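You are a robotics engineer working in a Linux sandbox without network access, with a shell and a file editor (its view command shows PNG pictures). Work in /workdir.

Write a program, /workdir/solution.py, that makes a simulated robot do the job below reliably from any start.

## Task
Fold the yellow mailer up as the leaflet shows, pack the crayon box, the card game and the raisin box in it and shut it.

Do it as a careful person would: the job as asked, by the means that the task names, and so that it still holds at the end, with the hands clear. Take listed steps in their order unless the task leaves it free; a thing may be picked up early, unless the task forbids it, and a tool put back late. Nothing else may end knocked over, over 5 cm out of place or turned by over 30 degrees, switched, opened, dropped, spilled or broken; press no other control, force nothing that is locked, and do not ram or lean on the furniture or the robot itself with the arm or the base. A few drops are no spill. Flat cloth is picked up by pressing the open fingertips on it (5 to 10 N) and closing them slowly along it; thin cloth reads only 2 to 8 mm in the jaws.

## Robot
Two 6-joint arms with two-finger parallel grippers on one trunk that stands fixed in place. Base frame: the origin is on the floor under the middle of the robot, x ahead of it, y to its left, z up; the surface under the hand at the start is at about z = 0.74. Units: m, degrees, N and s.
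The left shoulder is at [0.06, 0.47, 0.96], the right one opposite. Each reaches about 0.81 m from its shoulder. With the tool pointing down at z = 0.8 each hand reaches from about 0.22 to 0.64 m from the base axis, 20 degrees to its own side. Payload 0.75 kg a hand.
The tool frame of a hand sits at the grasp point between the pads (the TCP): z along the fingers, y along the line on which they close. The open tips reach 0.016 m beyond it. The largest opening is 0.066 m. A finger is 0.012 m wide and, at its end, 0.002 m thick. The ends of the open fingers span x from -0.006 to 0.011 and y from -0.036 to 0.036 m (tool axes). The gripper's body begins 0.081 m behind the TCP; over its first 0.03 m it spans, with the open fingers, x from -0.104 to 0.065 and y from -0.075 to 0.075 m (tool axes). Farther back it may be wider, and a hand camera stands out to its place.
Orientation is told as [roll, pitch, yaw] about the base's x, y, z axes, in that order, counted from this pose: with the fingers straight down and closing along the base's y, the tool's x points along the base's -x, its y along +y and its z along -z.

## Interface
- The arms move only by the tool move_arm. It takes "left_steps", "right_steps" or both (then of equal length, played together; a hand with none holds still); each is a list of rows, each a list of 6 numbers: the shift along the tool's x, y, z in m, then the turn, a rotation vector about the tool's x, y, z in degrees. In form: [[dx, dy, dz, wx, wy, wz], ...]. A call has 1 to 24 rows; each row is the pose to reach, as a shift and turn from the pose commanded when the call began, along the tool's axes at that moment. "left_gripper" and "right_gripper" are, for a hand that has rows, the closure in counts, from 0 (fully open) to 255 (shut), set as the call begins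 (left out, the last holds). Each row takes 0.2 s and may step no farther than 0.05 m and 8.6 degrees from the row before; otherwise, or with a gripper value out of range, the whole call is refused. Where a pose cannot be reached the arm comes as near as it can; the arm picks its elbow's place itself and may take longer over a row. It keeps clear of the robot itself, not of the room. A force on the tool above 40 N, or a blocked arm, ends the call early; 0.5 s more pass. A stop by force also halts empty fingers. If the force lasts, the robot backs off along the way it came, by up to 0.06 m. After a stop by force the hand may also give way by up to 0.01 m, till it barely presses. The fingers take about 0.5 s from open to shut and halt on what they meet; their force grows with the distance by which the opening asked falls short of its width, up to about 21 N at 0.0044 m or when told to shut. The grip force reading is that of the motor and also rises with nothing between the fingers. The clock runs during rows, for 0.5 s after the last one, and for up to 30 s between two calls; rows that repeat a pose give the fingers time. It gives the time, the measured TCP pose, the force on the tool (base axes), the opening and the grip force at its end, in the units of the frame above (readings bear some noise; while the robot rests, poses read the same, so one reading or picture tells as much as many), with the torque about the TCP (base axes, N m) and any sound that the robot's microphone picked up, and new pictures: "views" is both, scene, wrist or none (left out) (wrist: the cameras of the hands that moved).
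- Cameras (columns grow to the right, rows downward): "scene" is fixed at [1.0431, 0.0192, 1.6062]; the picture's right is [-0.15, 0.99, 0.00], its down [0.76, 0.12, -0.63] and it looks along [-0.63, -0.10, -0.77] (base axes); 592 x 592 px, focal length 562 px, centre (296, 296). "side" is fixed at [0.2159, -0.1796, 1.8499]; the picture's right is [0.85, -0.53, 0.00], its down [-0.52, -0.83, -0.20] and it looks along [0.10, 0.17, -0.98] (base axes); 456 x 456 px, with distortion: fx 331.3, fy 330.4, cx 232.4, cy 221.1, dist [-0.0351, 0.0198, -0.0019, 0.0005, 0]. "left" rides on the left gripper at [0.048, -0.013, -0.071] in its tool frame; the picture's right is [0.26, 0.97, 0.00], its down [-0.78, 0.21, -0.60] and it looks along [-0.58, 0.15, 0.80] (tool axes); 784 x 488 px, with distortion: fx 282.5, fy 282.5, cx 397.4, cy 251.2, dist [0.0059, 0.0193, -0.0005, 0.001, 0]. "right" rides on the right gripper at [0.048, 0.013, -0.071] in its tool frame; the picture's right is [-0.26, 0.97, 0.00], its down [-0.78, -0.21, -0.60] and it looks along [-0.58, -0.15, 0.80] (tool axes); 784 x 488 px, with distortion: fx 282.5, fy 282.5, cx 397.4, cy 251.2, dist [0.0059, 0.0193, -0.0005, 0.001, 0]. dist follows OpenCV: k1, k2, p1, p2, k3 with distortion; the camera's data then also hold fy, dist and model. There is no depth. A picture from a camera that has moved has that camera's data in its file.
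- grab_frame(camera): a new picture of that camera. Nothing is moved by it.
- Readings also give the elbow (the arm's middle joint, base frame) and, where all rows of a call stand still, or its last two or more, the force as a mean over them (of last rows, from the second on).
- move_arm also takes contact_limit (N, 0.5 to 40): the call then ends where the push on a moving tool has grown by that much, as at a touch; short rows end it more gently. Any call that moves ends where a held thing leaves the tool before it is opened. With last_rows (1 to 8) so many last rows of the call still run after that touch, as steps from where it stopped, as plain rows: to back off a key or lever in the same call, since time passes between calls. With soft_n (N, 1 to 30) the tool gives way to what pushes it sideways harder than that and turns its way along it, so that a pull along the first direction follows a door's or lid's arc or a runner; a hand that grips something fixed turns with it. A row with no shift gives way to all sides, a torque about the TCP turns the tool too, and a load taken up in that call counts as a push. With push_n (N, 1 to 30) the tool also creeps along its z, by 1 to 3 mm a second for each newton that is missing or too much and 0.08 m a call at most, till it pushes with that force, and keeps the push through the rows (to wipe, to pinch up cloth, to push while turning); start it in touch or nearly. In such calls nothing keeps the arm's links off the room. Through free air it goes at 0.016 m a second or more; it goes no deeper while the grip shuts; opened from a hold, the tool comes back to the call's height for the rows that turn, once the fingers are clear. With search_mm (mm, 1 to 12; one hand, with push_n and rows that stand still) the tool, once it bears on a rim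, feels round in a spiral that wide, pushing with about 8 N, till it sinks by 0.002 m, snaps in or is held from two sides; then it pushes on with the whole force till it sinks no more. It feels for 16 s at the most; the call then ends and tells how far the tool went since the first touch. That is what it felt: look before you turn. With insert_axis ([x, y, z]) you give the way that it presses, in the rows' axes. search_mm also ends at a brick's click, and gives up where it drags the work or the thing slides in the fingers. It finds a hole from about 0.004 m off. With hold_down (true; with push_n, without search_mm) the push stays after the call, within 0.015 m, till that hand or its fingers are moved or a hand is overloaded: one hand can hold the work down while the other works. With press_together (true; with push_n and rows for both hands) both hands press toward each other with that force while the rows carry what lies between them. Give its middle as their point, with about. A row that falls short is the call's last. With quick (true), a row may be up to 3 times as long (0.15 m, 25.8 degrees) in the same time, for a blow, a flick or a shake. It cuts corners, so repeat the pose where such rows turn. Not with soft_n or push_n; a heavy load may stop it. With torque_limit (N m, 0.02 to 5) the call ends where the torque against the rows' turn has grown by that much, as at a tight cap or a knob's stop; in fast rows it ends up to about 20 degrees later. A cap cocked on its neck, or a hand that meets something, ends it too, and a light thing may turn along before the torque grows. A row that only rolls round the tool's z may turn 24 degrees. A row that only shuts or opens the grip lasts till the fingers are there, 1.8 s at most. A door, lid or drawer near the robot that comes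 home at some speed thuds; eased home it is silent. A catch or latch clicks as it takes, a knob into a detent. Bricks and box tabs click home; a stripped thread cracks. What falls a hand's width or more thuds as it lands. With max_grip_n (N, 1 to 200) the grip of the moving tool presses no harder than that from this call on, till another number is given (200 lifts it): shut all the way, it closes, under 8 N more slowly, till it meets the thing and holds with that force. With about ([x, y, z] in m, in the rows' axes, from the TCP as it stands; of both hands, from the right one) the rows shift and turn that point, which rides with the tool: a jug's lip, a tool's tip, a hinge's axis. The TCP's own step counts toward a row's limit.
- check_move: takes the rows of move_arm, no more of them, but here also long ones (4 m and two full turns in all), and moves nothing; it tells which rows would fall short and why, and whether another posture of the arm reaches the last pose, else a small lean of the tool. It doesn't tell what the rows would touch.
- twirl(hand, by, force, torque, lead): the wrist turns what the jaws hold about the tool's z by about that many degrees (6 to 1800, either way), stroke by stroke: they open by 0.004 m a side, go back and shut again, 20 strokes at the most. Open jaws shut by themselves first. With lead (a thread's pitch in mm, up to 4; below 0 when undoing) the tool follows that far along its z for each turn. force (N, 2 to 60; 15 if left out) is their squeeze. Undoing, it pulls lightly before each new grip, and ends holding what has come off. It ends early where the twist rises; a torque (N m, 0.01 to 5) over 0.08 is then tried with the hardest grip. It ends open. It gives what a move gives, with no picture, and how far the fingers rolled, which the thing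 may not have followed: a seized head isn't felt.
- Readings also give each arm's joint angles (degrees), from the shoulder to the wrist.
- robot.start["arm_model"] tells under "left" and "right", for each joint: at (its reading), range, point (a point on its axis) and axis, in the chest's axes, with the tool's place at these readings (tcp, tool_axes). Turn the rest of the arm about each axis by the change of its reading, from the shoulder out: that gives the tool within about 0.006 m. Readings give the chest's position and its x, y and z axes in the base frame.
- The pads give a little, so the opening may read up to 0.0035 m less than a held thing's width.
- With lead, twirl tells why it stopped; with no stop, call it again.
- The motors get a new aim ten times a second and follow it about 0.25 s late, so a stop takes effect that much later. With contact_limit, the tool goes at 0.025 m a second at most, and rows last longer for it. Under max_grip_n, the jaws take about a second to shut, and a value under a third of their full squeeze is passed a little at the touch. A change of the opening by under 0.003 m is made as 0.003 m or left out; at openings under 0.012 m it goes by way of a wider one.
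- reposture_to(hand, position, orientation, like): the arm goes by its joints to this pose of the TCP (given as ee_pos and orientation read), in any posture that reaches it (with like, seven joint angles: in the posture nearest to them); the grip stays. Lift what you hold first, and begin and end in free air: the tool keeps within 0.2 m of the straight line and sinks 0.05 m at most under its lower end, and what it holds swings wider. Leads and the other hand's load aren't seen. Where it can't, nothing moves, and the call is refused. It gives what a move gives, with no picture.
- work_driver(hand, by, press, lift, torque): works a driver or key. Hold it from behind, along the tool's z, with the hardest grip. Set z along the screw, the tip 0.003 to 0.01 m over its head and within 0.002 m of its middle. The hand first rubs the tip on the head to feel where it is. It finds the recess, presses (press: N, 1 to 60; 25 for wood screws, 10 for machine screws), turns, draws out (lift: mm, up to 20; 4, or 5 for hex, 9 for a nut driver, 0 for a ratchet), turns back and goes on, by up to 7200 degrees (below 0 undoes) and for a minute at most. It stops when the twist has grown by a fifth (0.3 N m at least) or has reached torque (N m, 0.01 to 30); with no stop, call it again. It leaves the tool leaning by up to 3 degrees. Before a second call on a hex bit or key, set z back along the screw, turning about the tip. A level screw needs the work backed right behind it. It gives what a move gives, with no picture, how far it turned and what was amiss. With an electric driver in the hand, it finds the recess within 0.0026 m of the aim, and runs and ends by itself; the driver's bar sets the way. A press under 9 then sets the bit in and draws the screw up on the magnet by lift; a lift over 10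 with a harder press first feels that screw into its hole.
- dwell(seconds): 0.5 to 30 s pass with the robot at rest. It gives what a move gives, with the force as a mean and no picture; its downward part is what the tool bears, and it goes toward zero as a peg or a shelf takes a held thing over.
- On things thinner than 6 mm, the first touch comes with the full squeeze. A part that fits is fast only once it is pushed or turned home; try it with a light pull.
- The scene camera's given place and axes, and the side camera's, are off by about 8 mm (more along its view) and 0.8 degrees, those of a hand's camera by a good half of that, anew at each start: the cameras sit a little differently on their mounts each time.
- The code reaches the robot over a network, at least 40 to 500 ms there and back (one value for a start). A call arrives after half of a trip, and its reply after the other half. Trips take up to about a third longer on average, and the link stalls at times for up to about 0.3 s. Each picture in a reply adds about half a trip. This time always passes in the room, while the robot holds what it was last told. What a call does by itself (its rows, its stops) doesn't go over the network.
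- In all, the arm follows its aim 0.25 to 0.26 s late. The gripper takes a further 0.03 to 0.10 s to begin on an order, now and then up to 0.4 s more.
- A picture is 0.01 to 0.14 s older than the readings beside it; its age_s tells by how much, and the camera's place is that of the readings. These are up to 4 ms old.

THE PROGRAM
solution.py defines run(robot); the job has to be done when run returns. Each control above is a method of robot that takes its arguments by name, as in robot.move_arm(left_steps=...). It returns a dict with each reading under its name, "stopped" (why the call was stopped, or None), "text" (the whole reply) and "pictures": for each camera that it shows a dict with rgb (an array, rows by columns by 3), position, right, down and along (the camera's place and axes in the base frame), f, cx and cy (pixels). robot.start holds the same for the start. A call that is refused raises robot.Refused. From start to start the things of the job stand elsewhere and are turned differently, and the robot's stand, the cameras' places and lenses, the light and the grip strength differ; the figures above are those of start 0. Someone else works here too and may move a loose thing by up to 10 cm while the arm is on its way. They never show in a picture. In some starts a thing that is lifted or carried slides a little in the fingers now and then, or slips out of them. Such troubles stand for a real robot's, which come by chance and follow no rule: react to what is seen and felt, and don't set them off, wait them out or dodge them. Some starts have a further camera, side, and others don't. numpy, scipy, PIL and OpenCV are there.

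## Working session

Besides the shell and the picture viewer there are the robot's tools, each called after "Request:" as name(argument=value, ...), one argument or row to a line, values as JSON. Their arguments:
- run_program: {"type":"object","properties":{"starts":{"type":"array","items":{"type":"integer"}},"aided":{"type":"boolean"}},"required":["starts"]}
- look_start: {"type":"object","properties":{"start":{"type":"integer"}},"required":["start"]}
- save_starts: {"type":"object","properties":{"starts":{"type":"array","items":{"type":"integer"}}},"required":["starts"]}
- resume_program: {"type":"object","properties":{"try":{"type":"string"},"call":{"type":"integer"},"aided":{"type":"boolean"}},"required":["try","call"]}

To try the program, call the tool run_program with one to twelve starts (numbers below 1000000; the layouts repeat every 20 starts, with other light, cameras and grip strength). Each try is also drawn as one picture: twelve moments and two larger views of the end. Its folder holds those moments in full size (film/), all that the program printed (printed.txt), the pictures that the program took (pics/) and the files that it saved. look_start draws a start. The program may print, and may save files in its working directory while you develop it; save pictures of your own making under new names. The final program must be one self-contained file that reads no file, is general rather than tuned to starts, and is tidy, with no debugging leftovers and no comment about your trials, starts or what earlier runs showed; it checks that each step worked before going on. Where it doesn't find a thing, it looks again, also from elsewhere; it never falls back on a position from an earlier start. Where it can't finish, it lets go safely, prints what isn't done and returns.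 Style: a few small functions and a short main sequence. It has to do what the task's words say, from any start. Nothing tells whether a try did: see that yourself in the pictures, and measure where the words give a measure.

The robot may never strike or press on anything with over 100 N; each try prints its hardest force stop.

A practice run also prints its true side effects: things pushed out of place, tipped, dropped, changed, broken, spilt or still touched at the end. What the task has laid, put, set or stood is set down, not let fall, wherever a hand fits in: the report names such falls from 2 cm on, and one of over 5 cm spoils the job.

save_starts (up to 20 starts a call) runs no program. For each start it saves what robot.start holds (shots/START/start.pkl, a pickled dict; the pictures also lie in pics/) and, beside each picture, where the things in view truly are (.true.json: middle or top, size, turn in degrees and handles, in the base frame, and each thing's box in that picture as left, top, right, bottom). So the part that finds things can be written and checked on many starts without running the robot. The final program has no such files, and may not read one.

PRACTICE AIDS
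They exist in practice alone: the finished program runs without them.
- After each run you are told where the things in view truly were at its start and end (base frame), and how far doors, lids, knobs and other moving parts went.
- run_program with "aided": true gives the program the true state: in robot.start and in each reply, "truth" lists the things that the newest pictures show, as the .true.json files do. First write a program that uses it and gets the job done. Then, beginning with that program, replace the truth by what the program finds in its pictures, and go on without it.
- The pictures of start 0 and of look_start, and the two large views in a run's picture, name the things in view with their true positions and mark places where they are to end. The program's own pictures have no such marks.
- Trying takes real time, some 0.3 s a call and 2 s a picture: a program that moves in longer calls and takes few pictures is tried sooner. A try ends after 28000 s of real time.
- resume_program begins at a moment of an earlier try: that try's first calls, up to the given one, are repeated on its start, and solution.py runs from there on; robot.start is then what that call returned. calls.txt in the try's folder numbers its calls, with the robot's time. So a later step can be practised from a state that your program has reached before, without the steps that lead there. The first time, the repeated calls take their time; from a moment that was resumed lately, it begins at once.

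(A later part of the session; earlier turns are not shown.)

Request:
run_program(
  starts=[1,8,10,11,14,15,18,19],
  aided=true,
)

```text
start 1: the program ran to its end; ended at 2025 s after 778 calls; force stops 0; side effects: none; picture: runs/085_start1/film.png
truly, at the start (base frame, m): yellow mailer middle [0.297, -0.001, 0.741], turned -112.0 degrees; crayon box middle [0.231, 0.279, 0.748], turned 15.0 degrees; yellow mailer inside top [0.301, -0.003, 0.743], turned -112.0 degrees; card game middle [0.225, -0.329, 0.749], turned -58.0 degrees; raisin box middle [0.421, -0.37, 0.749], turned 61.0 degrees; yellow mailer left outer wall middle [0.347, 0.12, 0.741], turned to -0.0 degrees (shut 90.0, open 0.0); yellow mailer left wall top middle [0.361, 0.153, 0.741], turned to 0.0 degrees (shut 90.0, open 0.0); yellow mailer left back ear middle [0.424, 0.077, 0.741], turned to 0.0 degrees (shut 90.0, open 0.0); yellow mailer left front ear middle [0.262, 0.143, 0.741], turned to -0.0 degrees (shut 90.0, open 0.0); yellow mailer left inner wall middle [0.374, 0.186, 0.741], turned to 0.0 degrees (shut 90.0, open 0.0); yellow mailer right lid wing middle [0.419, -0.171, 0.741], turned to 0.0 degrees (shut 90.0, open 0.0); yellow mailer back wall middle [0.38, -0.035, 0.741], turned to -0.0 degrees (shut 90.0, open 0.0); yellow mailer front wall middle [0.215, 0.032, 0.741], turned to 0.0 degrees (shut 90.0, open 0.0); yellow mailer left lid wing middle [0.503, 0.035, 0.741], turned to 0.0 degrees (shut 90.0, open 0.0); yellow mailer right back ear middle [0.333, -0.146, 0.741], turned to 0.0 degrees (shut 90.0, open 0.0); yellow mailer lid middle [0.461, -0.068, 0.741], turned to -0.0 degrees (shut 90.0, open 0.0)
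truly, at the end (base frame, m): yellow mailer middle [0.405, 0.008, 0.741], turned -84.0 degrees; yellow mailer left wall top middle [0.395, 0.103, 0.807], turned to 81.1 degrees (shut 90.0, open 0.0); yellow mailer right wall top middle [0.414, -0.087, 0.807], turned to 81.9 degrees (shut 90.0, open 0.0); yellow mailer left outer wall middle [0.395, 0.106, 0.774], turned to 89.6 degrees (shut 90.0, open 0.0); yellow mailer left inner wall middle [0.396, 0.099, 0.776], turned to 98.2 degrees (shut 90.0, open 0.0); yellow mailer left lid wing middle [0.398, 0.092, 0.78], turned to 97.0 degrees (shut 90.0, open 0.0); yellow mailer right outer wall middle [0.414, -0.09, 0.774], turned to 89.6 degrees (shut 90.0, open 0.0); yellow mailer right inner wall middle [0.414, -0.083, 0.775], turned to 97.4 degrees (shut 90.0, open 0.0); yellow mailer right lid wing middle [0.414, -0.076, 0.78], turned to 95.9 degrees (shut 90.0, open 0.0); yellow mailer lid middle [0.405, 0.008, 0.804], turned to 91.5 degrees (shut 90.0, open 0.0); yellow mailer front wall middle [0.348, 0.003, 0.774], turned to 89.4 degrees (shut 90.0, open 0.0); yellow mailer tuck flap middle [0.351, 0.003, 0.773], turned to 88.1 degrees (shut 90.0, open 0.0); yellow mailer back wall middle [0.46, 0.014, 0.774], turned to 90.9 degrees (shut 90.0, open 0.0)
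truly, parts that move: yellow mailer left outer wall turns from 90 (shut) to 0 (open) degrees: -0 at the start, -0 to 90.4 on the way, 89.6 at the end; yellow mailer left wall top turns from 90 (shut) to 0 (open) degrees: 0 at the start, -2.4 to 107.2 on the way, 81.1 at the end; yellow mailer left back ear turns from 90 (shut) to 0 (open) degrees: 0 at the start, 0 to 164.9 on the way, 89.5 at the end; yellow mailer left front ear turns from 90 (shut) to 0 (open) degrees: -0 at the start, -48.1 to 154.1 on the way, 89.5 at the end; yellow mailer left inner wall turns from 90 (shut) to 0 (open) degrees: 0 at the start, 0 to 107.7 on the way, 98.2 at the end; yellow mailer right lid wing turns from 90 (shut) to 0 (open) degrees: 0 at the start, -21.4 to 160 on the way, 95.9 at the end; yellow mailer back wall turns from 90 (shut) to 0 (open) degrees: -0 at the start, -0 to 92.2 on the way, 90.9 at the end; yellow mailer front wall turns from 90 (shut) to 0 (open) degrees: 0 at the start, 0 to 151.9 on the way, 89.4 at the end
locking the right wall: the fingers are caught
packing the crayon box: the crayon box is not where it was
The mailer is folded, packed and shut.

start 8: the program ran to its end; ended at 2011 s after 673 calls; force stops 0; side effects: parcel lid is still touched; parcel flap is still touched; picture: runs/085_start8/film.png
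truly, at the start (base frame, m): yellow mailer middle [0.323, -0.035, 0.741], turned -111.0 degrees; crayon box middle [0.41, 0.299, 0.748], turned -139.0 degrees; yellow mailer inside top [0.327, -0.036, 0.743], turned -111.0 degrees; card game middle [0.43, -0.316, 0.749], turned -33.0 degrees; raisin box middle [0.517, -0.446, 0.749], turned -147.0 degrees; yellow mailer right back ear middle [0.362, -0.178, 0.741], turned to 0.0 degrees (shut 90.0, open 0.0); yellow mailer right inner wall middle [0.251, -0.223, 0.741], turned to 0.0 degrees (shut 90.0, open 0.0); yellow mailer right wall top middle [0.263, -0.19, 0.741], turned to 0.0 degrees (shut 90.0, open 0.0); yellow mailer right lid wing middle [0.448, -0.202, 0.741], turned to 0.0 degrees (shut 90.0, open 0.0); yellow mailer right outer wall middle [0.276, -0.157, 0.741], turned to -0.0 degrees (shut 90.0, open 0.0); yellow mailer right front ear middle [0.199, -0.115, 0.741], turned to -0.0 degrees (shut 90.0, open 0.0); yellow mailer back wall middle [0.407, -0.067, 0.741], turned to -0.0 degrees (shut 90.0, open 0.0); yellow mailer left front ear middle [0.285, 0.109, 0.741], turned to -0.0 degrees (shut 90.0, open 0.0); yellow mailer lid middle [0.488, -0.098, 0.741], turned to -0.0 degrees (shut 90.0, open 0.0); yellow mailer front wall middle [0.241, -0.003, 0.741], turned to 0.0 degrees (shut 90.0, open 0.0); yellow mailer left outer wall middle [0.371, 0.088, 0.741], turned to -0.0 degrees (shut 90.0, open 0.0)
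truly, at the end (base frame, m): yellow mailer middle [0.258, 0.194, 0.823], turned -98.0 degrees; crayon box middle [0.254, 0.239, 0.831], turned 172.0 degrees; yellow mailer inside top [0.262, 0.194, 0.826], turned -98.0 degrees; card game middle [0.248, 0.159, 0.833], turned 170.0 degrees; raisin box middle [0.246, 0.16, 0.851], turned 170.0 degrees; yellow mailer lid middle [0.296, 0.191, 0.955], turned to -8.8 degrees (shut 90.0, open 0.0); yellow mailer tuck flap middle [0.27, 0.194, 0.991], turned to 126.0 degrees (shut 90.0, open 0.0); yellow mailer left lid wing middle [0.305, 0.3, 0.953], turned to 15.7 degrees (shut 90.0, open 0.0); yellow mailer back wall middle [0.306, 0.188, 0.868], turned to 89.1 degrees (shut 90.0, open 0.0); yellow mailer left wall top middle [0.257, 0.291, 0.886], turned to 87.3 degrees (shut 90.0, open 0.0); yellow mailer left inner wall middle [0.264, 0.286, 0.855], turned to 92.1 degrees (shut 90.0, open 0.0); yellow mailer left outer wall middle [0.265, 0.293, 0.854], turned to 89.6 degrees (shut 90.0, open 0.0); yellow mailer right lid wing middle [0.274, 0.082, 0.956], turned to 15.7 degrees (shut 90.0, open 0.0); yellow mailer front wall middle [0.197, 0.203, 0.842], turned to 90.6 degrees (shut 90.0, open 0.0); yellow mailer right wall top middle [0.23, 0.103, 0.888], turned to 87.4 degrees (shut 90.0, open 0.0); yellow mailer right back ear middle [0.269, 0.097, 0.862], turned to 89.5 degrees (shut 90.0, open 0.0)
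truly, parts that move: yellow mailer right back ear turns from 90 (shut) to 0 (open) degrees: 0 at the start, 0 to 165.9 on the way, 89.5 at the end; yellow mailer right inner wall turns from 90 (shut) to 0 (open) degrees: 0 at the start, 0 to 107.6 on the way, 92 at the end; yellow mailer right wall top turns from 90 (shut) to 0 (open) degrees: 0 at the start, -6.2 to 108.4 on the way, 87.4 at the end; yellow mailer right lid wing turns from 90 (shut) to 0 (open) degrees: 0 at the start, 0 to 38.8 on the way, 15.7 at the end; yellow mailer right outer wall turns from 90 (shut) to 0 (open) degrees: -0 at the start, -0 to 90.4 on the way, 89.6 at the end; yellow mailer right front ear turns from 90 (shut) to 0 (open) degrees: -0 at the start, -43.5 to 154.3 on the way, 89.5 at the end; yellow mailer back wall turns from 90 (shut) to 0 (open) degrees: -0 at the start, -0 to 91.5 on the way, 89.1 at the end; yellow mailer left front ear turns from 90 (shut) to 0 (open) degrees: -0 at the start, -43.5 to 153.7 on the way, 89.5 at the end
Stopped, since stopped in row 3 (left hand): the held thing left the tool; the commanded pose is now the measured one. Not done: shutting the mailer

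start 10: the program ran to its end; ended at 1753 s after 671 calls; force stops 1, the hardest at 40 N; side effects: none; picture: runs/085_start10/film.png
truly, at the start (base frame, m): yellow mailer middle [0.251, -0.051, 0.741], turned -72.0 degrees; crayon box middle [0.493, 0.281, 0.748], turned 102.0 degrees; yellow mailer inside top [0.255, -0.05, 0.743], turned -72.0 degrees; card game middle [0.475, -0.212, 0.749], turned -38.0 degrees; raisin box middle [0.387, -0.406, 0.749], turned -136.0 degrees; yellow mailer left back ear middle [0.298, 0.09, 0.741], turned to 0.0 degrees (shut 90.0, open 0.0); yellow mailer back wall middle [0.336, -0.023, 0.741], turned to -0.0 degrees (shut 90.0, open 0.0); yellow mailer left outer wall middle [0.211, 0.074, 0.741], turned to -0.0 degrees (shut 90.0, open 0.0); yellow mailer right inner wall middle [0.313, -0.243, 0.741], turned to 0.0 degrees (shut 90.0, open 0.0); yellow mailer right wall top middle [0.302, -0.21, 0.741], turned to 0.0 degrees (shut 90.0, open 0.0); yellow mailer left wall top middle [0.2, 0.108, 0.741], turned to 0.0 degrees (shut 90.0, open 0.0); yellow mailer right back ear middle [0.371, -0.138, 0.741], turned to 0.0 degrees (shut 90.0, open 0.0); yellow mailer right outer wall middle [0.291, -0.176, 0.741], turned to -0.0 degrees (shut 90.0, open 0.0); yellow mailer left lid wing middle [0.385, 0.109, 0.741], turned to 0.0 degrees (shut 90.0, open 0.0); yellow mailer lid middle [0.419, 0.003, 0.741], turned to -0.0 degrees (shut 90.0, open 0.0); yellow mailer left inner wall middle [0.189, 0.141, 0.741], turned to 0.0 degrees (shut 90.0, open 0.0)
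truly, at the end (base frame, m): yellow mailer middle [0.409, -0.002, 0.741], turned -88.0 degrees; yellow mailer right wall top middle [0.413, -0.097, 0.807], turned to 82.7 degrees (shut 90.0, open 0.0); yellow mailer left wall top middle [0.406, 0.094, 0.807], turned to 80.6 degrees (shut 90.0, open 0.0); yellow mailer right outer wall middle [0.413, -0.1, 0.774], turned to 89.6 degrees (shut 90.0, open 0.0); yellow mailer right inner wall middle [0.412, -0.093, 0.775], turned to 96.6 degrees (shut 90.0, open 0.0); yellow mailer right lid wing middle [0.414, -0.084, 0.781], turned to 100.4 degrees (shut 90.0, open 0.0); yellow mailer left outer wall middle [0.406, 0.097, 0.774], turned to 89.6 degrees (shut 90.0, open 0.0); yellow mailer left inner wall middle [0.406, 0.09, 0.776], turned to 98.7 degrees (shut 90.0, open 0.0); yellow mailer left lid wing middle [0.408, 0.083, 0.78], turned to 95.8 degrees (shut 90.0, open 0.0); yellow mailer lid middle [0.41, -0.002, 0.804], turned to 91.5 degrees (shut 90.0, open 0.0); yellow mailer front wall middle [0.353, -0.003, 0.774], turned to 89.4 degrees (shut 90.0, open 0.0); yellow mailer tuck flap middle [0.356, -0.003, 0.773], turned to 88.1 degrees (shut 90.0, open 0.0); yellow mailer back wall middle [0.465, 0.0, 0.774], turned to 90.9 degrees (shut 90.0, open 0.0)
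truly, parts that move: yellow mailer left back ear turns from 90 (shut) to 0 (open) degrees: 0 at the start, 0 to 164.3 on the way, 89.5 at the end; yellow mailer back wall turns from 90 (shut) to 0 (open) degrees: -0 at the start, -0.1 to 91.2 on the way, 90.9 at the end; yellow mailer left outer wall turns from 90 (shut) to 0 (open) degrees: -0 at the start, -0 to 90.3 on the way, 89.6 at the end; yellow mailer right inner wall turns from 90 (shut) to 0 (open) degrees: 0 at the start, 0 to 104.1 on the way, 96.6 at the end; yellow mailer right wall top turns from 90 (shut) to 0 (open) degrees: 0 at the start, -3.9 to 107.4 on the way, 82.7 at the end; yellow mailer left wall top turns from 90 (shut) to 0 (open) degrees: 0 at the start, -6.7 to 104.6 on the way, 80.6 at the end; yellow mailer right back ear turns from 90 (shut) to 0 (open) degrees: 0 at the start, 0 to 161.7 on the way, 89.5 at the end; yellow mailer right outer wall turns from 90 (shut) to 0 (open) degrees: -0 at the start, -2.1 to 90.4 on the way, 89.6 at the end
folding the front: stopped in row 7 (left hand): the force on the tool passed its limit at 40 N (the readings are from after the stop); the commanded pose is now the measured one
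Stopped, since folding the lid did not work. Not done: shutting the mailer

start 11: the program ran to its end; ended at 1376 s after 522 calls; force stops 0; side effects: raisin box was let fall 3 cm into its place; picture: runs/085_start11/film.png
truly, at the start (base frame, m): yellow mailer middle [0.254, -0.016, 0.741], turned -112.0 degrees; crayon box middle [0.417, 0.402, 0.748], turned 21.0 degrees; yellow mailer inside top [0.258, -0.017, 0.743], turned -112.0 degrees; card game middle [0.294, -0.364, 0.749], turned -20.0 degrees; raisin box middle [0.453, -0.304, 0.749], turned 40.0 degrees; yellow mailer left wall top middle [0.315, 0.139, 0.741], turned to 0.0 degrees (shut 90.0, open 0.0); yellow mailer left outer wall middle [0.302, 0.106, 0.741], turned to -0.0 degrees (shut 90.0, open 0.0); yellow mailer left inner wall middle [0.328, 0.172, 0.741], turned to 0.0 degrees (shut 90.0, open 0.0); yellow mailer left back ear middle [0.38, 0.064, 0.741], turned to 0.0 degrees (shut 90.0, open 0.0); yellow mailer left front ear middle [0.217, 0.128, 0.741], turned to -0.0 degrees (shut 90.0, open 0.0); yellow mailer right lid wing middle [0.377, -0.184, 0.741], turned to 0.0 degrees (shut 90.0, open 0.0); yellow mailer right back ear middle [0.291, -0.16, 0.741], turned to 0.0 degrees (shut 90.0, open 0.0); yellow mailer left lid wing middle [0.459, 0.022, 0.741], turned to 0.0 degrees (shut 90.0, open 0.0); yellow mailer back wall middle [0.337, -0.049, 0.741], turned to -0.0 degrees (shut 90.0, open 0.0); yellow mailer lid middle [0.418, -0.081, 0.741], turned to -0.0 degrees (shut 90.0, open 0.0); yellow mailer front wall middle [0.171, 0.017, 0.741], turned to 0.0 degrees (shut 90.0, open 0.0)
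truly, at the end (base frame, m): yellow mailer middle [0.304, 0.107, 0.741], turned -105.0 degrees; crayon box middle [0.306, 0.125, 0.751], turned 164.0 degrees; yellow mailer inside top [0.308, 0.106, 0.743], turned -105.0 degrees; card game middle [0.289, 0.056, 0.752], turned 168.0 degrees; raisin box middle [0.381, -0.037, 0.749], turned 179.0 degrees; yellow mailer tuck flap middle [0.331, 0.099, 0.942], turned to 0.0 degrees (shut 90.0, open 0.0); yellow mailer left lid wing middle [0.376, 0.202, 0.861], turned to 0.0 degrees (shut 90.0, open 0.0); yellow mailer left wall top middle [0.329, 0.199, 0.807], turned to 80.9 degrees (shut 90.0, open 0.0); yellow mailer lid middle [0.347, 0.095, 0.86], turned to 10.4 degrees (shut 90.0, open 0.0); yellow mailer left front ear middle [0.298, 0.207, 0.773], turned to 89.5 degrees (shut 90.0, open 0.0); yellow mailer left inner wall middle [0.328, 0.195, 0.776], turned to 98.3 degrees (shut 90.0, open 0.0); yellow mailer left outer wall middle [0.33, 0.202, 0.774], turned to 89.6 degrees (shut 90.0, open 0.0); yellow mailer front wall middle [0.249, 0.122, 0.774], turned to 89.5 degrees (shut 90.0, open 0.0); yellow mailer right lid wing middle [0.316, -0.012, 0.86], turned to 2.4 degrees (shut 90.0, open 0.0); yellow mailer back wall middle [0.358, 0.092, 0.774], turned to 90.9 degrees (shut 90.0, open 0.0); yellow mailer right wall top middle [0.278, 0.015, 0.807], turned to 86.6 degrees (shut 90.0, open 0.0)
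truly, parts that move: yellow mailer left wall top turns from 90 (shut) to 0 (open) degrees: 0 at the start, -5.1 to 106.9 on the way, 80.9 at the end; yellow mailer left outer wall turns from 90 (shut) to 0 (open) degrees: -0 at the start, -0 to 90.4 on the way, 89.6 at the end; yellow mailer left inner wall turns from 90 (shut) to 0 (open) degrees: 0 at the start, 0 to 108.3 on the way, 98.3 at the end; yellow mailer left back ear turns from 90 (shut) to 0 (open) degrees: 0 at the start, 0 to 165.9 on the way, 89.5 at the end; yellow mailer left front ear turns from 90 (shut) to 0 (open) degrees: -0 at the start, -47.5 to 153.9 on the way, 89.5 at the end; yellow mailer right lid wing turns from 90 (shut) to 0 (open) degrees: 0 at the start, -1.9 to 12.1 on the way, 2.4 at the end; yellow mailer right back ear turns from 90 (shut) to 0 (open) degrees: 0 at the start, 0 to 163.8 on the way, 89.5 at the end; yellow mailer left lid wing turns from 90 (shut) to 0 (open) degrees: 0 at the start, 0 to 0 on the way, 0 at the end
packing the card game: the card game is not where it was
packing the raisin box: there is no room to grip the raisin box
packing the raisin box: there is no room to grip the raisin box
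packing the raisin box: there is no room to grip the raisin box
packing the raisin box: there is no room to grip the raisin box
Stopped, since packing the raisin box did not work. Not done: packing the cartons, shutting the mailer

start 14: the program ran to its end; ended at 1905 s after 677 calls; force stops 1, the hardest at 40 N; side effects: none; picture: runs/085_start14/film.png
truly, at the start (base frame, m): yellow mailer middle [0.286, -0.207, 0.741], turned -104.0 degrees; crayon box middle [0.478, 0.149, 0.748], turned -173.0 degrees; yellow mailer inside top [0.289, -0.208, 0.743], turned -104.0 degrees; card game middle [0.238, -0.524, 0.749], turned 126.0 degrees; raisin box middle [0.453, -0.454, 0.749], turned -52.0 degrees; yellow mailer left wall top middle [0.327, -0.046, 0.741], turned to 0.0 degrees (shut 90.0, open 0.0); yellow mailer left inner wall middle [0.336, -0.012, 0.741], turned to 0.0 degrees (shut 90.0, open 0.0); yellow mailer left outer wall middle [0.318, -0.08, 0.741], turned to -0.0 degrees (shut 90.0, open 0.0); yellow mailer left front ear middle [0.231, -0.069, 0.741], turned to -0.0 degrees (shut 90.0, open 0.0); yellow mailer right wall top middle [0.244, -0.369, 0.741], turned to 0.0 degrees (shut 90.0, open 0.0); yellow mailer right outer wall middle [0.253, -0.334, 0.741], turned to -0.0 degrees (shut 90.0, open 0.0); yellow mailer right inner wall middle [0.235, -0.403, 0.741], turned to 0.0 degrees (shut 90.0, open 0.0); yellow mailer left back ear middle [0.4, -0.113, 0.741], turned to 0.0 degrees (shut 90.0, open 0.0); yellow mailer right back ear middle [0.341, -0.345, 0.741], turned to 0.0 degrees (shut 90.0, open 0.0); yellow mailer right front ear middle [0.171, -0.302, 0.741], turned to -0.0 degrees (shut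 90.0, open 0.0); yellow mailer front wall middle [0.2, -0.185, 0.741], turned to 0.0 degrees (shut 90.0, open 0.0)
truly, at the end (base frame, m): yellow mailer middle [0.407, 0.007, 0.741], turned -81.0 degrees; yellow mailer left wall top middle [0.393, 0.101, 0.807], turned to 80.5 degrees (shut 90.0, open 0.0); yellow mailer left outer wall middle [0.392, 0.104, 0.774], turned to 89.6 degrees (shut 90.0, open 0.0); yellow mailer right wall top middle [0.422, -0.087, 0.807], turned to 85.4 degrees (shut 90.0, open 0.0); yellow mailer left inner wall middle [0.393, 0.097, 0.776], turned to 98.8 degrees (shut 90.0, open 0.0); yellow mailer left lid wing middle [0.396, 0.09, 0.78], turned to 97.3 degrees (shut 90.0, open 0.0); yellow mailer right outer wall middle [0.423, -0.09, 0.774], turned to 89.6 degrees (shut 90.0, open 0.0); yellow mailer right lid wing middle [0.422, -0.077, 0.78], turned to 93.9 degrees (shut 90.0, open 0.0); yellow mailer right inner wall middle [0.422, -0.083, 0.775], turned to 93.9 degrees (shut 90.0, open 0.0); yellow mailer lid middle [0.408, 0.007, 0.804], turned to 91.5 degrees (shut 90.0, open 0.0); yellow mailer front wall middle [0.351, -0.002, 0.774], turned to 89.4 degrees (shut 90.0, open 0.0); yellow mailer tuck flap middle [0.354, -0.001, 0.773], turned to 88.1 degrees (shut 90.0, open 0.0); yellow mailer back wall middle [0.463, 0.016, 0.774], turned to 90.9 degrees (shut 90.0, open 0.0)
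truly, parts that move: yellow mailer left wall top turns from 90 (shut) to 0 (open) degrees: 0 at the start, -5.1 to 104.7 on the way, 80.5 at the end; yellow mailer left inner wall turns from 90 (shut) to 0 (open) degrees: 0 at the start, 0 to 109 on the way, 98.8 at the end; yellow mailer left outer wall turns from 90 (shut) to 0 (open) degrees: -0 at the start, -0 to 90.4 on the way, 89.6 at the end; yellow mailer left front ear turns from 90 (shut) to 0 (open) degrees: -0 at the start, -47 to 154.6 on the way, 89.5 at the end; yellow mailer right wall top turns from 90 (shut) to 0 (open) degrees: 0 at the start, -5.9 to 107.8 on the way, 85.4 at the end; yellow mailer right outer wall turns from 90 (shut) to 0 (open) degrees: -0 at the start, -0.6 to 90.3 on the way, 89.6 at the end; yellow mailer right inner wall turns from 90 (shut) to 0 (open) degrees: 0 at the start, -0.1 to 105.6 on the way, 93.9 at the end; yellow mailer left back ear turns from 90 (shut) to 0 (open) degrees: 0 at the start, 0 to 163.6 on the way, 89.5 at the end
locking the left wall: stopped in row 7 (left hand): the force on the tool passed its limit at 40 N (the readings are from after the stop); the commanded pose is now the measured one
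The mailer is folded, packed and shut.

start 15: the program ran to its end; ended at 1854 s after 689 calls; force stops 0; side effects: none; picture: runs/085_start15/film.png
truly, at the start (base frame, m): yellow mailer middle [0.358, 0.079, 0.741], turned -105.0 degrees; crayon box middle [0.355, 0.44, 0.748], turned 179.0 degrees; yellow mailer inside top [0.362, 0.078, 0.743], turned -105.0 degrees; card game middle [0.525, -0.183, 0.749], turned 63.0 degrees; raisin box middle [0.428, -0.269, 0.749], turned 51.0 degrees; yellow mailer left front ear middle [0.305, 0.218, 0.741], turned to -0.0 degrees (shut 90.0, open 0.0); yellow mailer left outer wall middle [0.392, 0.206, 0.741], turned to -0.0 degrees (shut 90.0, open 0.0); yellow mailer left wall top middle [0.402, 0.24, 0.741], turned to 0.0 degrees (shut 90.0, open 0.0); yellow mailer left inner wall middle [0.411, 0.274, 0.741], turned to 0.0 degrees (shut 90.0, open 0.0); yellow mailer right inner wall middle [0.306, -0.116, 0.741], turned to 0.0 degrees (shut 90.0, open 0.0); yellow mailer right wall top middle [0.315, -0.082, 0.741], turned to 0.0 degrees (shut 90.0, open 0.0); yellow mailer right outer wall middle [0.325, -0.048, 0.741], turned to -0.0 degrees (shut 90.0, open 0.0); yellow mailer right back ear middle [0.412, -0.06, 0.741], turned to 0.0 degrees (shut 90.0, open 0.0); yellow mailer left back ear middle [0.474, 0.172, 0.741], turned to 0.0 degrees (shut 90.0, open 0.0); yellow mailer front wall middle [0.273, 0.102, 0.741], turned to 0.0 degrees (shut 90.0, open 0.0); yellow mailer right front ear middle [0.243, -0.014, 0.741], turned to -0.0 degrees (shut 90.0, open 0.0)
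truly, at the end (base frame, m): yellow mailer right wall top middle [0.425, -0.098, 0.807], turned to 82.9 degrees (shut 90.0, open 0.0); yellow mailer left wall top middle [0.411, 0.092, 0.807], turned to 80.9 degrees (shut 90.0, open 0.0); yellow mailer right outer wall middle [0.425, -0.101, 0.774], turned to 89.6 degrees (shut 90.0, open 0.0); yellow mailer right inner wall middle [0.425, -0.094, 0.775], turned to 96.4 degrees (shut 90.0, open 0.0); yellow mailer right lid wing middle [0.426, -0.087, 0.78], turned to 96.3 degrees (shut 90.0, open 0.0); yellow mailer left outer wall middle [0.41, 0.095, 0.774], turned to 89.6 degrees (shut 90.0, open 0.0); yellow mailer left inner wall middle [0.411, 0.088, 0.776], turned to 98.4 degrees (shut 90.0, open 0.0); yellow mailer left lid wing middle [0.413, 0.08, 0.781], turned to 100.4 degrees (shut 90.0, open 0.0); yellow mailer front wall middle [0.361, -0.007, 0.774], turned to 89.4 degrees (shut 90.0, open 0.0); yellow mailer tuck flap middle [0.364, -0.007, 0.773], turned to 88.1 degrees (shut 90.0, open 0.0); yellow mailer lid middle [0.418, -0.003, 0.804], turned to 91.5 degrees (shut 90.0, open 0.0); yellow mailer back wall middle [0.474, 0.001, 0.774], turned to 90.9 degrees (shut 90.0, open 0.0)
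truly, parts that move: yellow mailer left front ear turns from 90 (shut) to 0 (open) degrees: -0 at the start, -57.9 to 154.1 on the way, 89.5 at the end; yellow mailer left outer wall turns from 90 (shut) to 0 (open) degrees: -0 at the start, -0 to 89.9 on the way, 89.6 at the end; yellow mailer left wall top turns from 90 (shut) to 0 (open) degrees: 0 at the start, -5.5 to 107.3 on the way, 80.9 at the end; yellow mailer left inner wall turns from 90 (shut) to 0 (open) degrees: 0 at the start, 0 to 107.9 on the way, 98.4 at the end; yellow mailer right inner wall turns from 90 (shut) to 0 (open) degrees: 0 at the start, 0 to 110.4 on the way, 96.4 at the end; yellow mailer right wall top turns from 90 (shut) to 0 (open) degrees: 0 at the start, -3.3 to 110.2 on the way, 82.9 at the end; yellow mailer right outer wall turns from 90 (shut) to 0 (open) degrees: -0 at the start, -0.8 to 90.4 on the way, 89.6 at the end; yellow mailer right back ear turns from 90 (shut) to 0 (open) degrees: 0 at the start, 0 to 162.4 on the way, 89.5 at the end
Stopped, since folding the lid did not work. Not done: shutting the mailer

start 18: the program ran to its end; ended at 1657 s after 632 calls; force stops 2, the hardest at 44 N; side effects: parcel raisins was dropped, not set down; raisin box was let fall 8 cm into its place; picture: runs/085_start18/film.png
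truly, at the start (base frame, m): yellow mailer middle [0.379, 0.028, 0.741], turned -133.0 degrees; crayon box middle [0.286, 0.387, 0.748], turned -1.0 degrees; yellow mailer inside top [0.382, 0.026, 0.743], turned -133.0 degrees; card game middle [0.306, -0.326, 0.749], turned -35.0 degrees; raisin box middle [0.41, -0.293, 0.749], turned 162.0 degrees; yellow mailer right back ear middle [0.361, -0.119, 0.741], turned to 0.0 degrees (shut 90.0, open 0.0); yellow mailer right inner wall middle [0.241, -0.119, 0.741], turned to 0.0 degrees (shut 90.0, open 0.0); yellow mailer right wall top middle [0.265, -0.093, 0.741], turned to 0.0 degrees (shut 90.0, open 0.0); yellow mailer right outer wall middle [0.289, -0.067, 0.741], turned to -0.0 degrees (shut 90.0, open 0.0); yellow mailer front wall middle [0.314, 0.089, 0.741], turned to 0.0 degrees (shut 90.0, open 0.0); yellow mailer right lid wing middle [0.432, -0.173, 0.741], turned to 0.0 degrees (shut 90.0, open 0.0); yellow mailer right front ear middle [0.233, 0.001, 0.741], turned to -0.0 degrees (shut 90.0, open 0.0); yellow mailer left front ear middle [0.397, 0.176, 0.741], turned to -0.0 degrees (shut 90.0, open 0.0); yellow mailer back wall middle [0.444, -0.033, 0.741], turned to -0.0 degrees (shut 90.0, open 0.0); yellow mailer lid middle [0.508, -0.092, 0.741], turned to -0.0 degrees (shut 90.0, open 0.0); yellow mailer left outer wall middle [0.469, 0.124, 0.741], turned to -0.0 degrees (shut 90.0, open 0.0)
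truly, at the end (base frame, m): yellow mailer middle [0.369, 0.163, 0.742], turned -149.0 degrees; crayon box middle [0.405, 0.175, 0.752], turned 120.0 degrees; card game middle [0.344, 0.136, 0.752], turned 124.0 degrees; raisin box middle [0.419, -0.229, 0.749], turned 160.0 degrees; yellow mailer tuck flap middle [0.377, 0.15, 0.939], turned to 0.1 degrees (shut 90.0, open 0.0); yellow mailer lid middle [0.389, 0.129, 0.859], turned to 17.0 degrees (shut 90.0, open 0.0); yellow mailer right lid wing middle [0.294, 0.073, 0.859], turned to 1.8 degrees (shut 90.0, open 0.0); yellow mailer right wall top middle [0.287, 0.115, 0.806], turned to 95.0 degrees (shut 90.0, open 0.0); yellow mailer front wall middle [0.34, 0.212, 0.774], turned to 89.5 degrees (shut 90.0, open 0.0); yellow mailer left lid wing middle [0.485, 0.185, 0.859], turned to -1.4 degrees (shut 90.0, open 0.0); yellow mailer left wall top middle [0.451, 0.212, 0.807], turned to 83.6 degrees (shut 90.0, open 0.0); yellow mailer right inner wall middle [0.29, 0.117, 0.774], turned to 84.7 degrees (shut 90.0, open 0.0); yellow mailer right outer wall middle [0.284, 0.113, 0.774], turned to 89.6 degrees (shut 90.0, open 0.0); yellow mailer left inner wall middle [0.447, 0.21, 0.775], turned to 95.7 degrees (shut 90.0, open 0.0); yellow mailer back wall middle [0.398, 0.115, 0.774], turned to 90.1 degrees (shut 90.0, open 0.0); yellow mailer left outer wall middle [0.453, 0.214, 0.774], turned to 89.6 degrees (shut 90.0, open 0.0)
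truly, parts that move: yellow mailer right back ear turns from 90 (shut) to 0 (open) degrees: 0 at the start, -0.1 to 162.1 on the way, 89.5 at the end; yellow mailer right inner wall turns from 90 (shut) to 0 (open) degrees: 0 at the start, 0 to 110.6 on the way, 84.7 at the end; yellow mailer right wall top turns from 90 (shut) to 0 (open) degrees: 0 at the start, -6.6 to 112.9 on the way, 95 at the end; yellow mailer right outer wall turns from 90 (shut) to 0 (open) degrees: -0 at the start, -0.4 to 90.4 on the way, 89.6 at the end; yellow mailer front wall turns from 90 (shut) to 0 (open) degrees: 0 at the start, 0 to 150.2 on the way, 89.5 at the end; yellow mailer right lid wing turns from 90 (shut) to 0 (open) degrees: 0 at the start, 0 to 12 on the way, 1.8 at the end; yellow mailer right front ear turns from 90 (shut) to 0 (open) degrees: -0 at the start, -41.6 to 155.3 on the way, 89.5 at the end; yellow mailer left front ear turns from 90 (shut) to 0 (open) degrees: -0 at the start, -41.6 to 153.6 on the way, 89.5 at the end
locking the left wall: stopped in row 6 (left hand): the force on the tool passed its limit at 42 N (the readings are from after the stop); the commanded pose is now the measured one
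packing the raisin box: stopped in row 7 (right hand): the force on the tool passed its limit at 44 N (the readings are from after the stop); the commanded pose is now the measured one
packing the raisin box: the right hand cannot reach its place
packing the raisin box: stopped in row 7 (right hand): the held thing left the tool; the commanded pose is now the measured one
packing the raisin box: the right hand cannot reach its place
packing the raisin box: the right hand cannot reach its place
Stopped, since packing the raisin box did not work. Not done: packing the cartons, shutting the mailer

start 19: the program ran to its end; ended at 1317 s after 478 calls; force stops 0; side effects: none; picture: runs/085_start19/film.png
truly, at the start (base frame, m): yellow mailer middle [0.307, 0.051, 0.741], turned -115.0 degrees; crayon box middle [0.319, 0.377, 0.748], turned -26.0 degrees; yellow mailer inside top [0.311, 0.049, 0.743], turned -115.0 degrees; card game middle [0.305, -0.22, 0.749], turned -122.0 degrees; raisin box middle [0.459, -0.206, 0.749], turned 16.0 degrees; yellow mailer right back ear middle [0.336, -0.095, 0.741], turned to 0.0 degrees (shut 90.0, open 0.0); yellow mailer right lid wing middle [0.42, -0.125, 0.741], turned to 0.0 degrees (shut 90.0, open 0.0); yellow mailer right outer wall middle [0.252, -0.068, 0.741], turned to -0.0 degrees (shut 90.0, open 0.0); yellow mailer right wall top middle [0.236, -0.1, 0.741], turned to 0.0 degrees (shut 90.0, open 0.0); yellow mailer right inner wall middle [0.221, -0.132, 0.741], turned to 0.0 degrees (shut 90.0, open 0.0); yellow mailer back wall middle [0.388, 0.013, 0.741], turned to -0.0 degrees (shut 90.0, open 0.0); yellow mailer lid middle [0.467, -0.024, 0.741], turned to -0.0 degrees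 (shut 90.0, open 0.0); yellow mailer right front ear middle [0.177, -0.021, 0.741], turned to -0.0 degrees (shut 90.0, open 0.0); yellow mailer tuck flap middle [0.543, -0.06, 0.741], turned to -0.0 degrees (shut 90.0, open 0.0); yellow mailer front wall middle [0.227, 0.089, 0.741], turned to 0.0 degrees (shut 90.0, open 0.0); yellow mailer left front ear middle [0.279, 0.197, 0.741], turned to -0.0 degrees (shut 90.0, open 0.0)
truly, at the end (base frame, m): yellow mailer middle [0.597, 0.009, 0.775], turned -88.0 degrees; crayon box middle [0.319, 0.377, 0.748], turned -26.0 degrees; yellow mailer inside top [0.601, 0.009, 0.774], turned -88.0 degrees; card game middle [0.298, -0.332, 0.749], turned -135.0 degrees; raisin box middle [0.446, -0.308, 0.749], turned 0.0 degrees; yellow mailer left front ear middle [0.587, 0.103, 0.818], turned to 91.3 degrees (shut 90.0, open 0.0); yellow mailer left wall top middle [0.599, 0.172, 0.788], turned to 62.0 degrees (shut 90.0, open 0.0); yellow mailer left inner wall middle [0.62, 0.177, 0.816], turned to 12.1 degrees (shut 90.0, open 0.0); yellow mailer left outer wall middle [0.595, 0.139, 0.78], turned to 10.5 degrees (shut 90.0, open 0.0); yellow mailer right front ear middle [0.595, -0.086, 0.818], turned to 92.1 degrees (shut 90.0, open 0.0); yellow mailer front wall middle [0.572, 0.008, 0.834], turned to 91.7 degrees (shut 90.0, open 0.0); yellow mailer right wall top middle [0.631, -0.135, 0.813], turned to 62.7 degrees (shut 90.0, open 0.0); yellow mailer right outer wall middle [0.615, -0.113, 0.793], turned to 42.4 degrees (shut 90.0, open 0.0); yellow mailer right inner wall middle [0.65, -0.121, 0.839], turned to 8.5 degrees (shut 90.0, open 0.0)
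truly, parts that move: yellow mailer right back ear turns from 90 (shut) to 0 (open) degrees: 0 at the start, 0 to 164.4 on the way, 90 at the end; yellow mailer right lid wing turns from 90 (shut) to 0 (open) degrees: 0 at the start, -3.1 to 5.7 on the way, 0.3 at the end; yellow mailer right outer wall turns from 90 (shut) to 0 (open) degrees: -0 at the start, -0.3 to 87.9 on the way, 42.4 at the end; yellow mailer right wall top turns from 90 (shut) to 0 (open) degrees: 0 at the start, -4.1 to 110.3 on the way, 62.7 at the end; yellow mailer right inner wall turns from 90 (shut) to 0 (open) degrees: 0 at the start, 0 to 26 on the way, 8.5 at the end; yellow mailer back wall turns from 90 (shut) to 0 (open) degrees: -0 at the start, -0.1 to 90.8 on the way, 38 at the end; yellow mailer lid turns from 90 (shut) to 0 (open) degrees: -0 at the start, -1.6 to 0.1 on the way, -1.6 at the end; yellow mailer right front ear turns from 90 (shut) to 0 (open) degrees: -0 at the start, -44.4 to 154.6 on the way, 92.1 at the end
locking the right wall: the fingers are caught
locking the right wall: the fingers are caught
squaring the tray: the fingers missed the front wall
squaring the tray: the fingers missed the front wall
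squaring the tray: the fingers missed the front wall
squaring the tray: the fingers missed the front wall
Stopped, since squaring the tray did not work. Not done: folding the tray, packing the cartons, shutting the mailer
```

```bash
cd /workdir/src; for s in 1 19 8 10; do ./lg 085_$s | sed -n '/creasing right/,$p' | cut -c1-170; done
```

```text
358 creasing right wall -> front=81(88) back=43(43) RO=11(11) RT=67(63) RI=9(11) (392,7,-92)
384 creasing left wall -> front=81(88) back=42(43) LO=10(10) LT=59(61) LI=14(12) (388,4,-91)
410 locking right wall -> front=80(88) back=86(86) (390,5,-89)
429   MISHAP fingers are caught ['roll_side', 'wrap_side'] -> front=84(88) back=92(92) RO=46(86) RT=50(58) RI=21(13) (385,11,-93)
433 locking right wall -> front=88(88) back=90(91) RO=90(90) RT=81(80) RI=99(99) (379,11,-95)
456 locking left wall
456 squaring tray -> front=85(88) back=90(90) (406,3,-90) -> front=87(89) back=89(90) LO=90(90) LT=81(81) LI=99(98) (410,0,-91)
497 packing crayon box
499   MISHAP crayon box is not where it was ['pack', 'carry', 'pick_up'] -> front=87(89) back=89(90) (410,0,-91)
503 packing crayon box -> front=87(89) back=89(90) (410,0,-92)
521 packing card game -> front=87(89) back=89(90) (410,-2,-91)
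557 packing raisin box -> front=88(89) back=89(90) (410,-2,-91)
581 tuck -> front=88(89) back=88(91) lid=7(1) tuck=52(54) (426,-4,-90)
596 squaring tray -> front=87(89) back=87(91) (405,-2,-91)
609 right wing -> front=87(89) back=87(91) lid=8(1) RW=27(21) (398,-7,-96)
635 right wing -> front=89(89) back=91(91) lid=2(1) RW=25(24) (390,-11,-101)
660 right wing -> front=89(89) back=87(89) lid=3(-1) RW=100(96) (392,-11,-102)
686 squaring tray -> front=87(89) back=88(89) (404,-3,-91)
699 left wing -> front=86(89) back=89(91) lid=4(1) LW=27(24) (398,4,-85)
725 left wing -> front=86(89) back=88(89) lid=0(-1) LW=98(97) (398,3,-85)
750 lid -> front=87(89) back=92(91) lid=84(91) tuck=90(88) (403,8,-84)
769 lid -> front=87(89) back=92(91) lid=90(92) tuck=86(88) (405,8,-84)
778 end t=2025 real=3473 cpu=137
351 creasing right wall -> front=90(88) back=43(44) RO=12(12) RT=63(63) RI=9(8) (389,10,-91)
377 creasing left wall -> front=88(88) back=43(44) LO=12(11) LT=65(62) LI=7(12) (386,8,-91)
403 locking right wall -> front=84(88) back=86(87) (387,5,-91)
421   MISHAP fingers are caught ['roll_side', 'wrap_side'] -> front=89(88) back=88(89) RO=45(88) RT=42(64) RI=32(8) (382,17,-96)
425 locking right wall
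433   MISHAP fingers are caught ['roll_side', 'wrap_side'] -> front=90(88) back=89(89) LBE=89(101) RO=45(85) RT=61(63) RI=40(8) (372,24,-102)
437 locking right wall -> front=89(85) back=-9(44) RI=41(8) (382,19,-98)
442 squaring tray
447   MISHAP fingers missed front wall ['draw', 'take_front_wall', 'pinch'] -> front=78(92) back=-9(38) RI=42(8) (438,-19,-88)
451 squaring tray
456   MISHAP fingers missed front wall ['draw', 'take_front_wall', 'pinch'] -> front=74(92) back=-7(38) RI=41(8) (501,58,-93)
460 squaring tray
465   MISHAP fingers missed front wall ['draw', 'take_front_wall', 'pinch'] -> front=72(92) back=-6(38) RT=54(63) RI=40(8) (549,29,-90)
469 squaring tray
474   MISHAP fingers missed front wall ['draw', 'take_front_wall', 'pinch'] -> front=70(92) back=-5(38) RT=50(63) RI=36(8) (597,9,-88)
478 FAILURE squaring tray did not work
478 FAILURE squaring tray did not work
478 end t=1316 real=2153 cpu=108
351 creasing right wall -> front=91(88) back=43(43) RO=11(12) RT=68(63) RI=10(14) (398,-4,-92)
377 creasing left wall -> front=90(88) back=43(43) LO=12(12) LT=62(61) LI=10(12) (395,-7,-91)
403 locking right wall -> front=90(88) back=85(86) (396,-7,-91) -> front=89(88) back=88(89) RO=90(90) RT=81(81) RI=99(99) (386,-7,-96)
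436 locking left wall
436 squaring tray -> front=90(88) back=88(89) (404,-5,-90) -> front=90(89) back=89(89) LO=90(90) LT=81(80) LI=99(99) (408,-7,-93)
477 packing crayon box -> front=90(89) back=89(89) (408,-7,-93)
495 packing card game -> front=90(89) back=89(89) (408,-7,-93)
514 packing raisin box -> front=90(89) back=89(89) (408,-7,-93)
535 tuck -> front=89(89) back=86(91) lid=10(1) tuck=53(55) (422,-9,-92)
550 squaring tray -> front=89(89) back=85(91) lid=11(1) (403,-2,-90)
563 right wing -> front=89(89) back=85(91) lid=12(1) RW=116(21) (396,-9,-97)
589 squaring tray -> front=89(89) back=83(91) lid=13(1) RW=119(21) (403,-3,-90)
602 left wing -> front=89(89) back=83(91) lid=13(1) LW=25(20) RW=123(21) (397,-1,-87)
628 left wing -> front=89(89) back=81(91) lid=16(1) LW=123(21) RW=127(21) (393,4,-83)
654 lid
666 STOP press_on:4<shut_lid:16 stopped in row 5 (left hand): held thing left tool; commanded pose is now measured one []
673 STOP look:2<close_up:6 stopped in row 3 (left hand): held thing left tool; commanded pose is now measured one []
673 FAILURE stopped in row 3 (left hand): held thing left tool; commanded pose is now measured one
673 end t=2010 real=3310 cpu=114
386 creasing right wall -> front=88(88) back=41(42) RO=11(11) RT=59(62) RI=16(11) (395,6,-90)
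412 creasing left wall -> front=88(88) back=41(42) LO=10(11) LT=65(59) LI=14(18) (391,4,-89)
438 locking right wall -> front=84(88) back=86(86) (393,2,-88)
460 STOP press_on:4<wrap_side:13 stopped in row 3 (right hand): held thing left tool; commanded pose is now measured one [] -> front=87(88) back=88(88) RO=90(90) RT=81(81
473 locking left wall -> front=89(89) back=88(89) LO=90(90) LT=81(80) LI=99(99) (385,-1,-90)
501 packing crayon box -> front=90(89) back=89(89) (385,-1,-90)
519 packing card game -> front=89(89) back=89(89) (384,-3,-90)
538 packing raisin box -> front=89(89) back=89(89) (384,-3,-90)
556 tuck -> front=89(90) back=90(91) lid=3(1) tuck=55(54) (405,-3,-88)
571 right wing -> front=88(89) back=89(89) lid=-1(-1) RW=102(101) (403,-3,-88)
597 left wing -> front=88(89) back=89(89) lid=-0(-1) LW=98(96) (403,-6,-88)
623 lid
635 STOP press_on:4<shut_lid:16 stopped in row 4 (left hand): held thing left tool; commanded pose is now measured one [] -> front=89(89) back=91(91) lid=84(91) tuck=89(8
644 lid -> front=89(89) back=91(91) lid=85(92) tuck=89(88) (407,1,-88)
653 lid -> front=89(89) back=91(91) lid=85(92) tuck=89(88) (407,1,-88)
662 lid -> front=89(89) back=91(91) lid=84(92) tuck=89(88) (409,-2,-88)
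671 FAILURE lid did not work
671 end t=1752 real=2957 cpu=130
```

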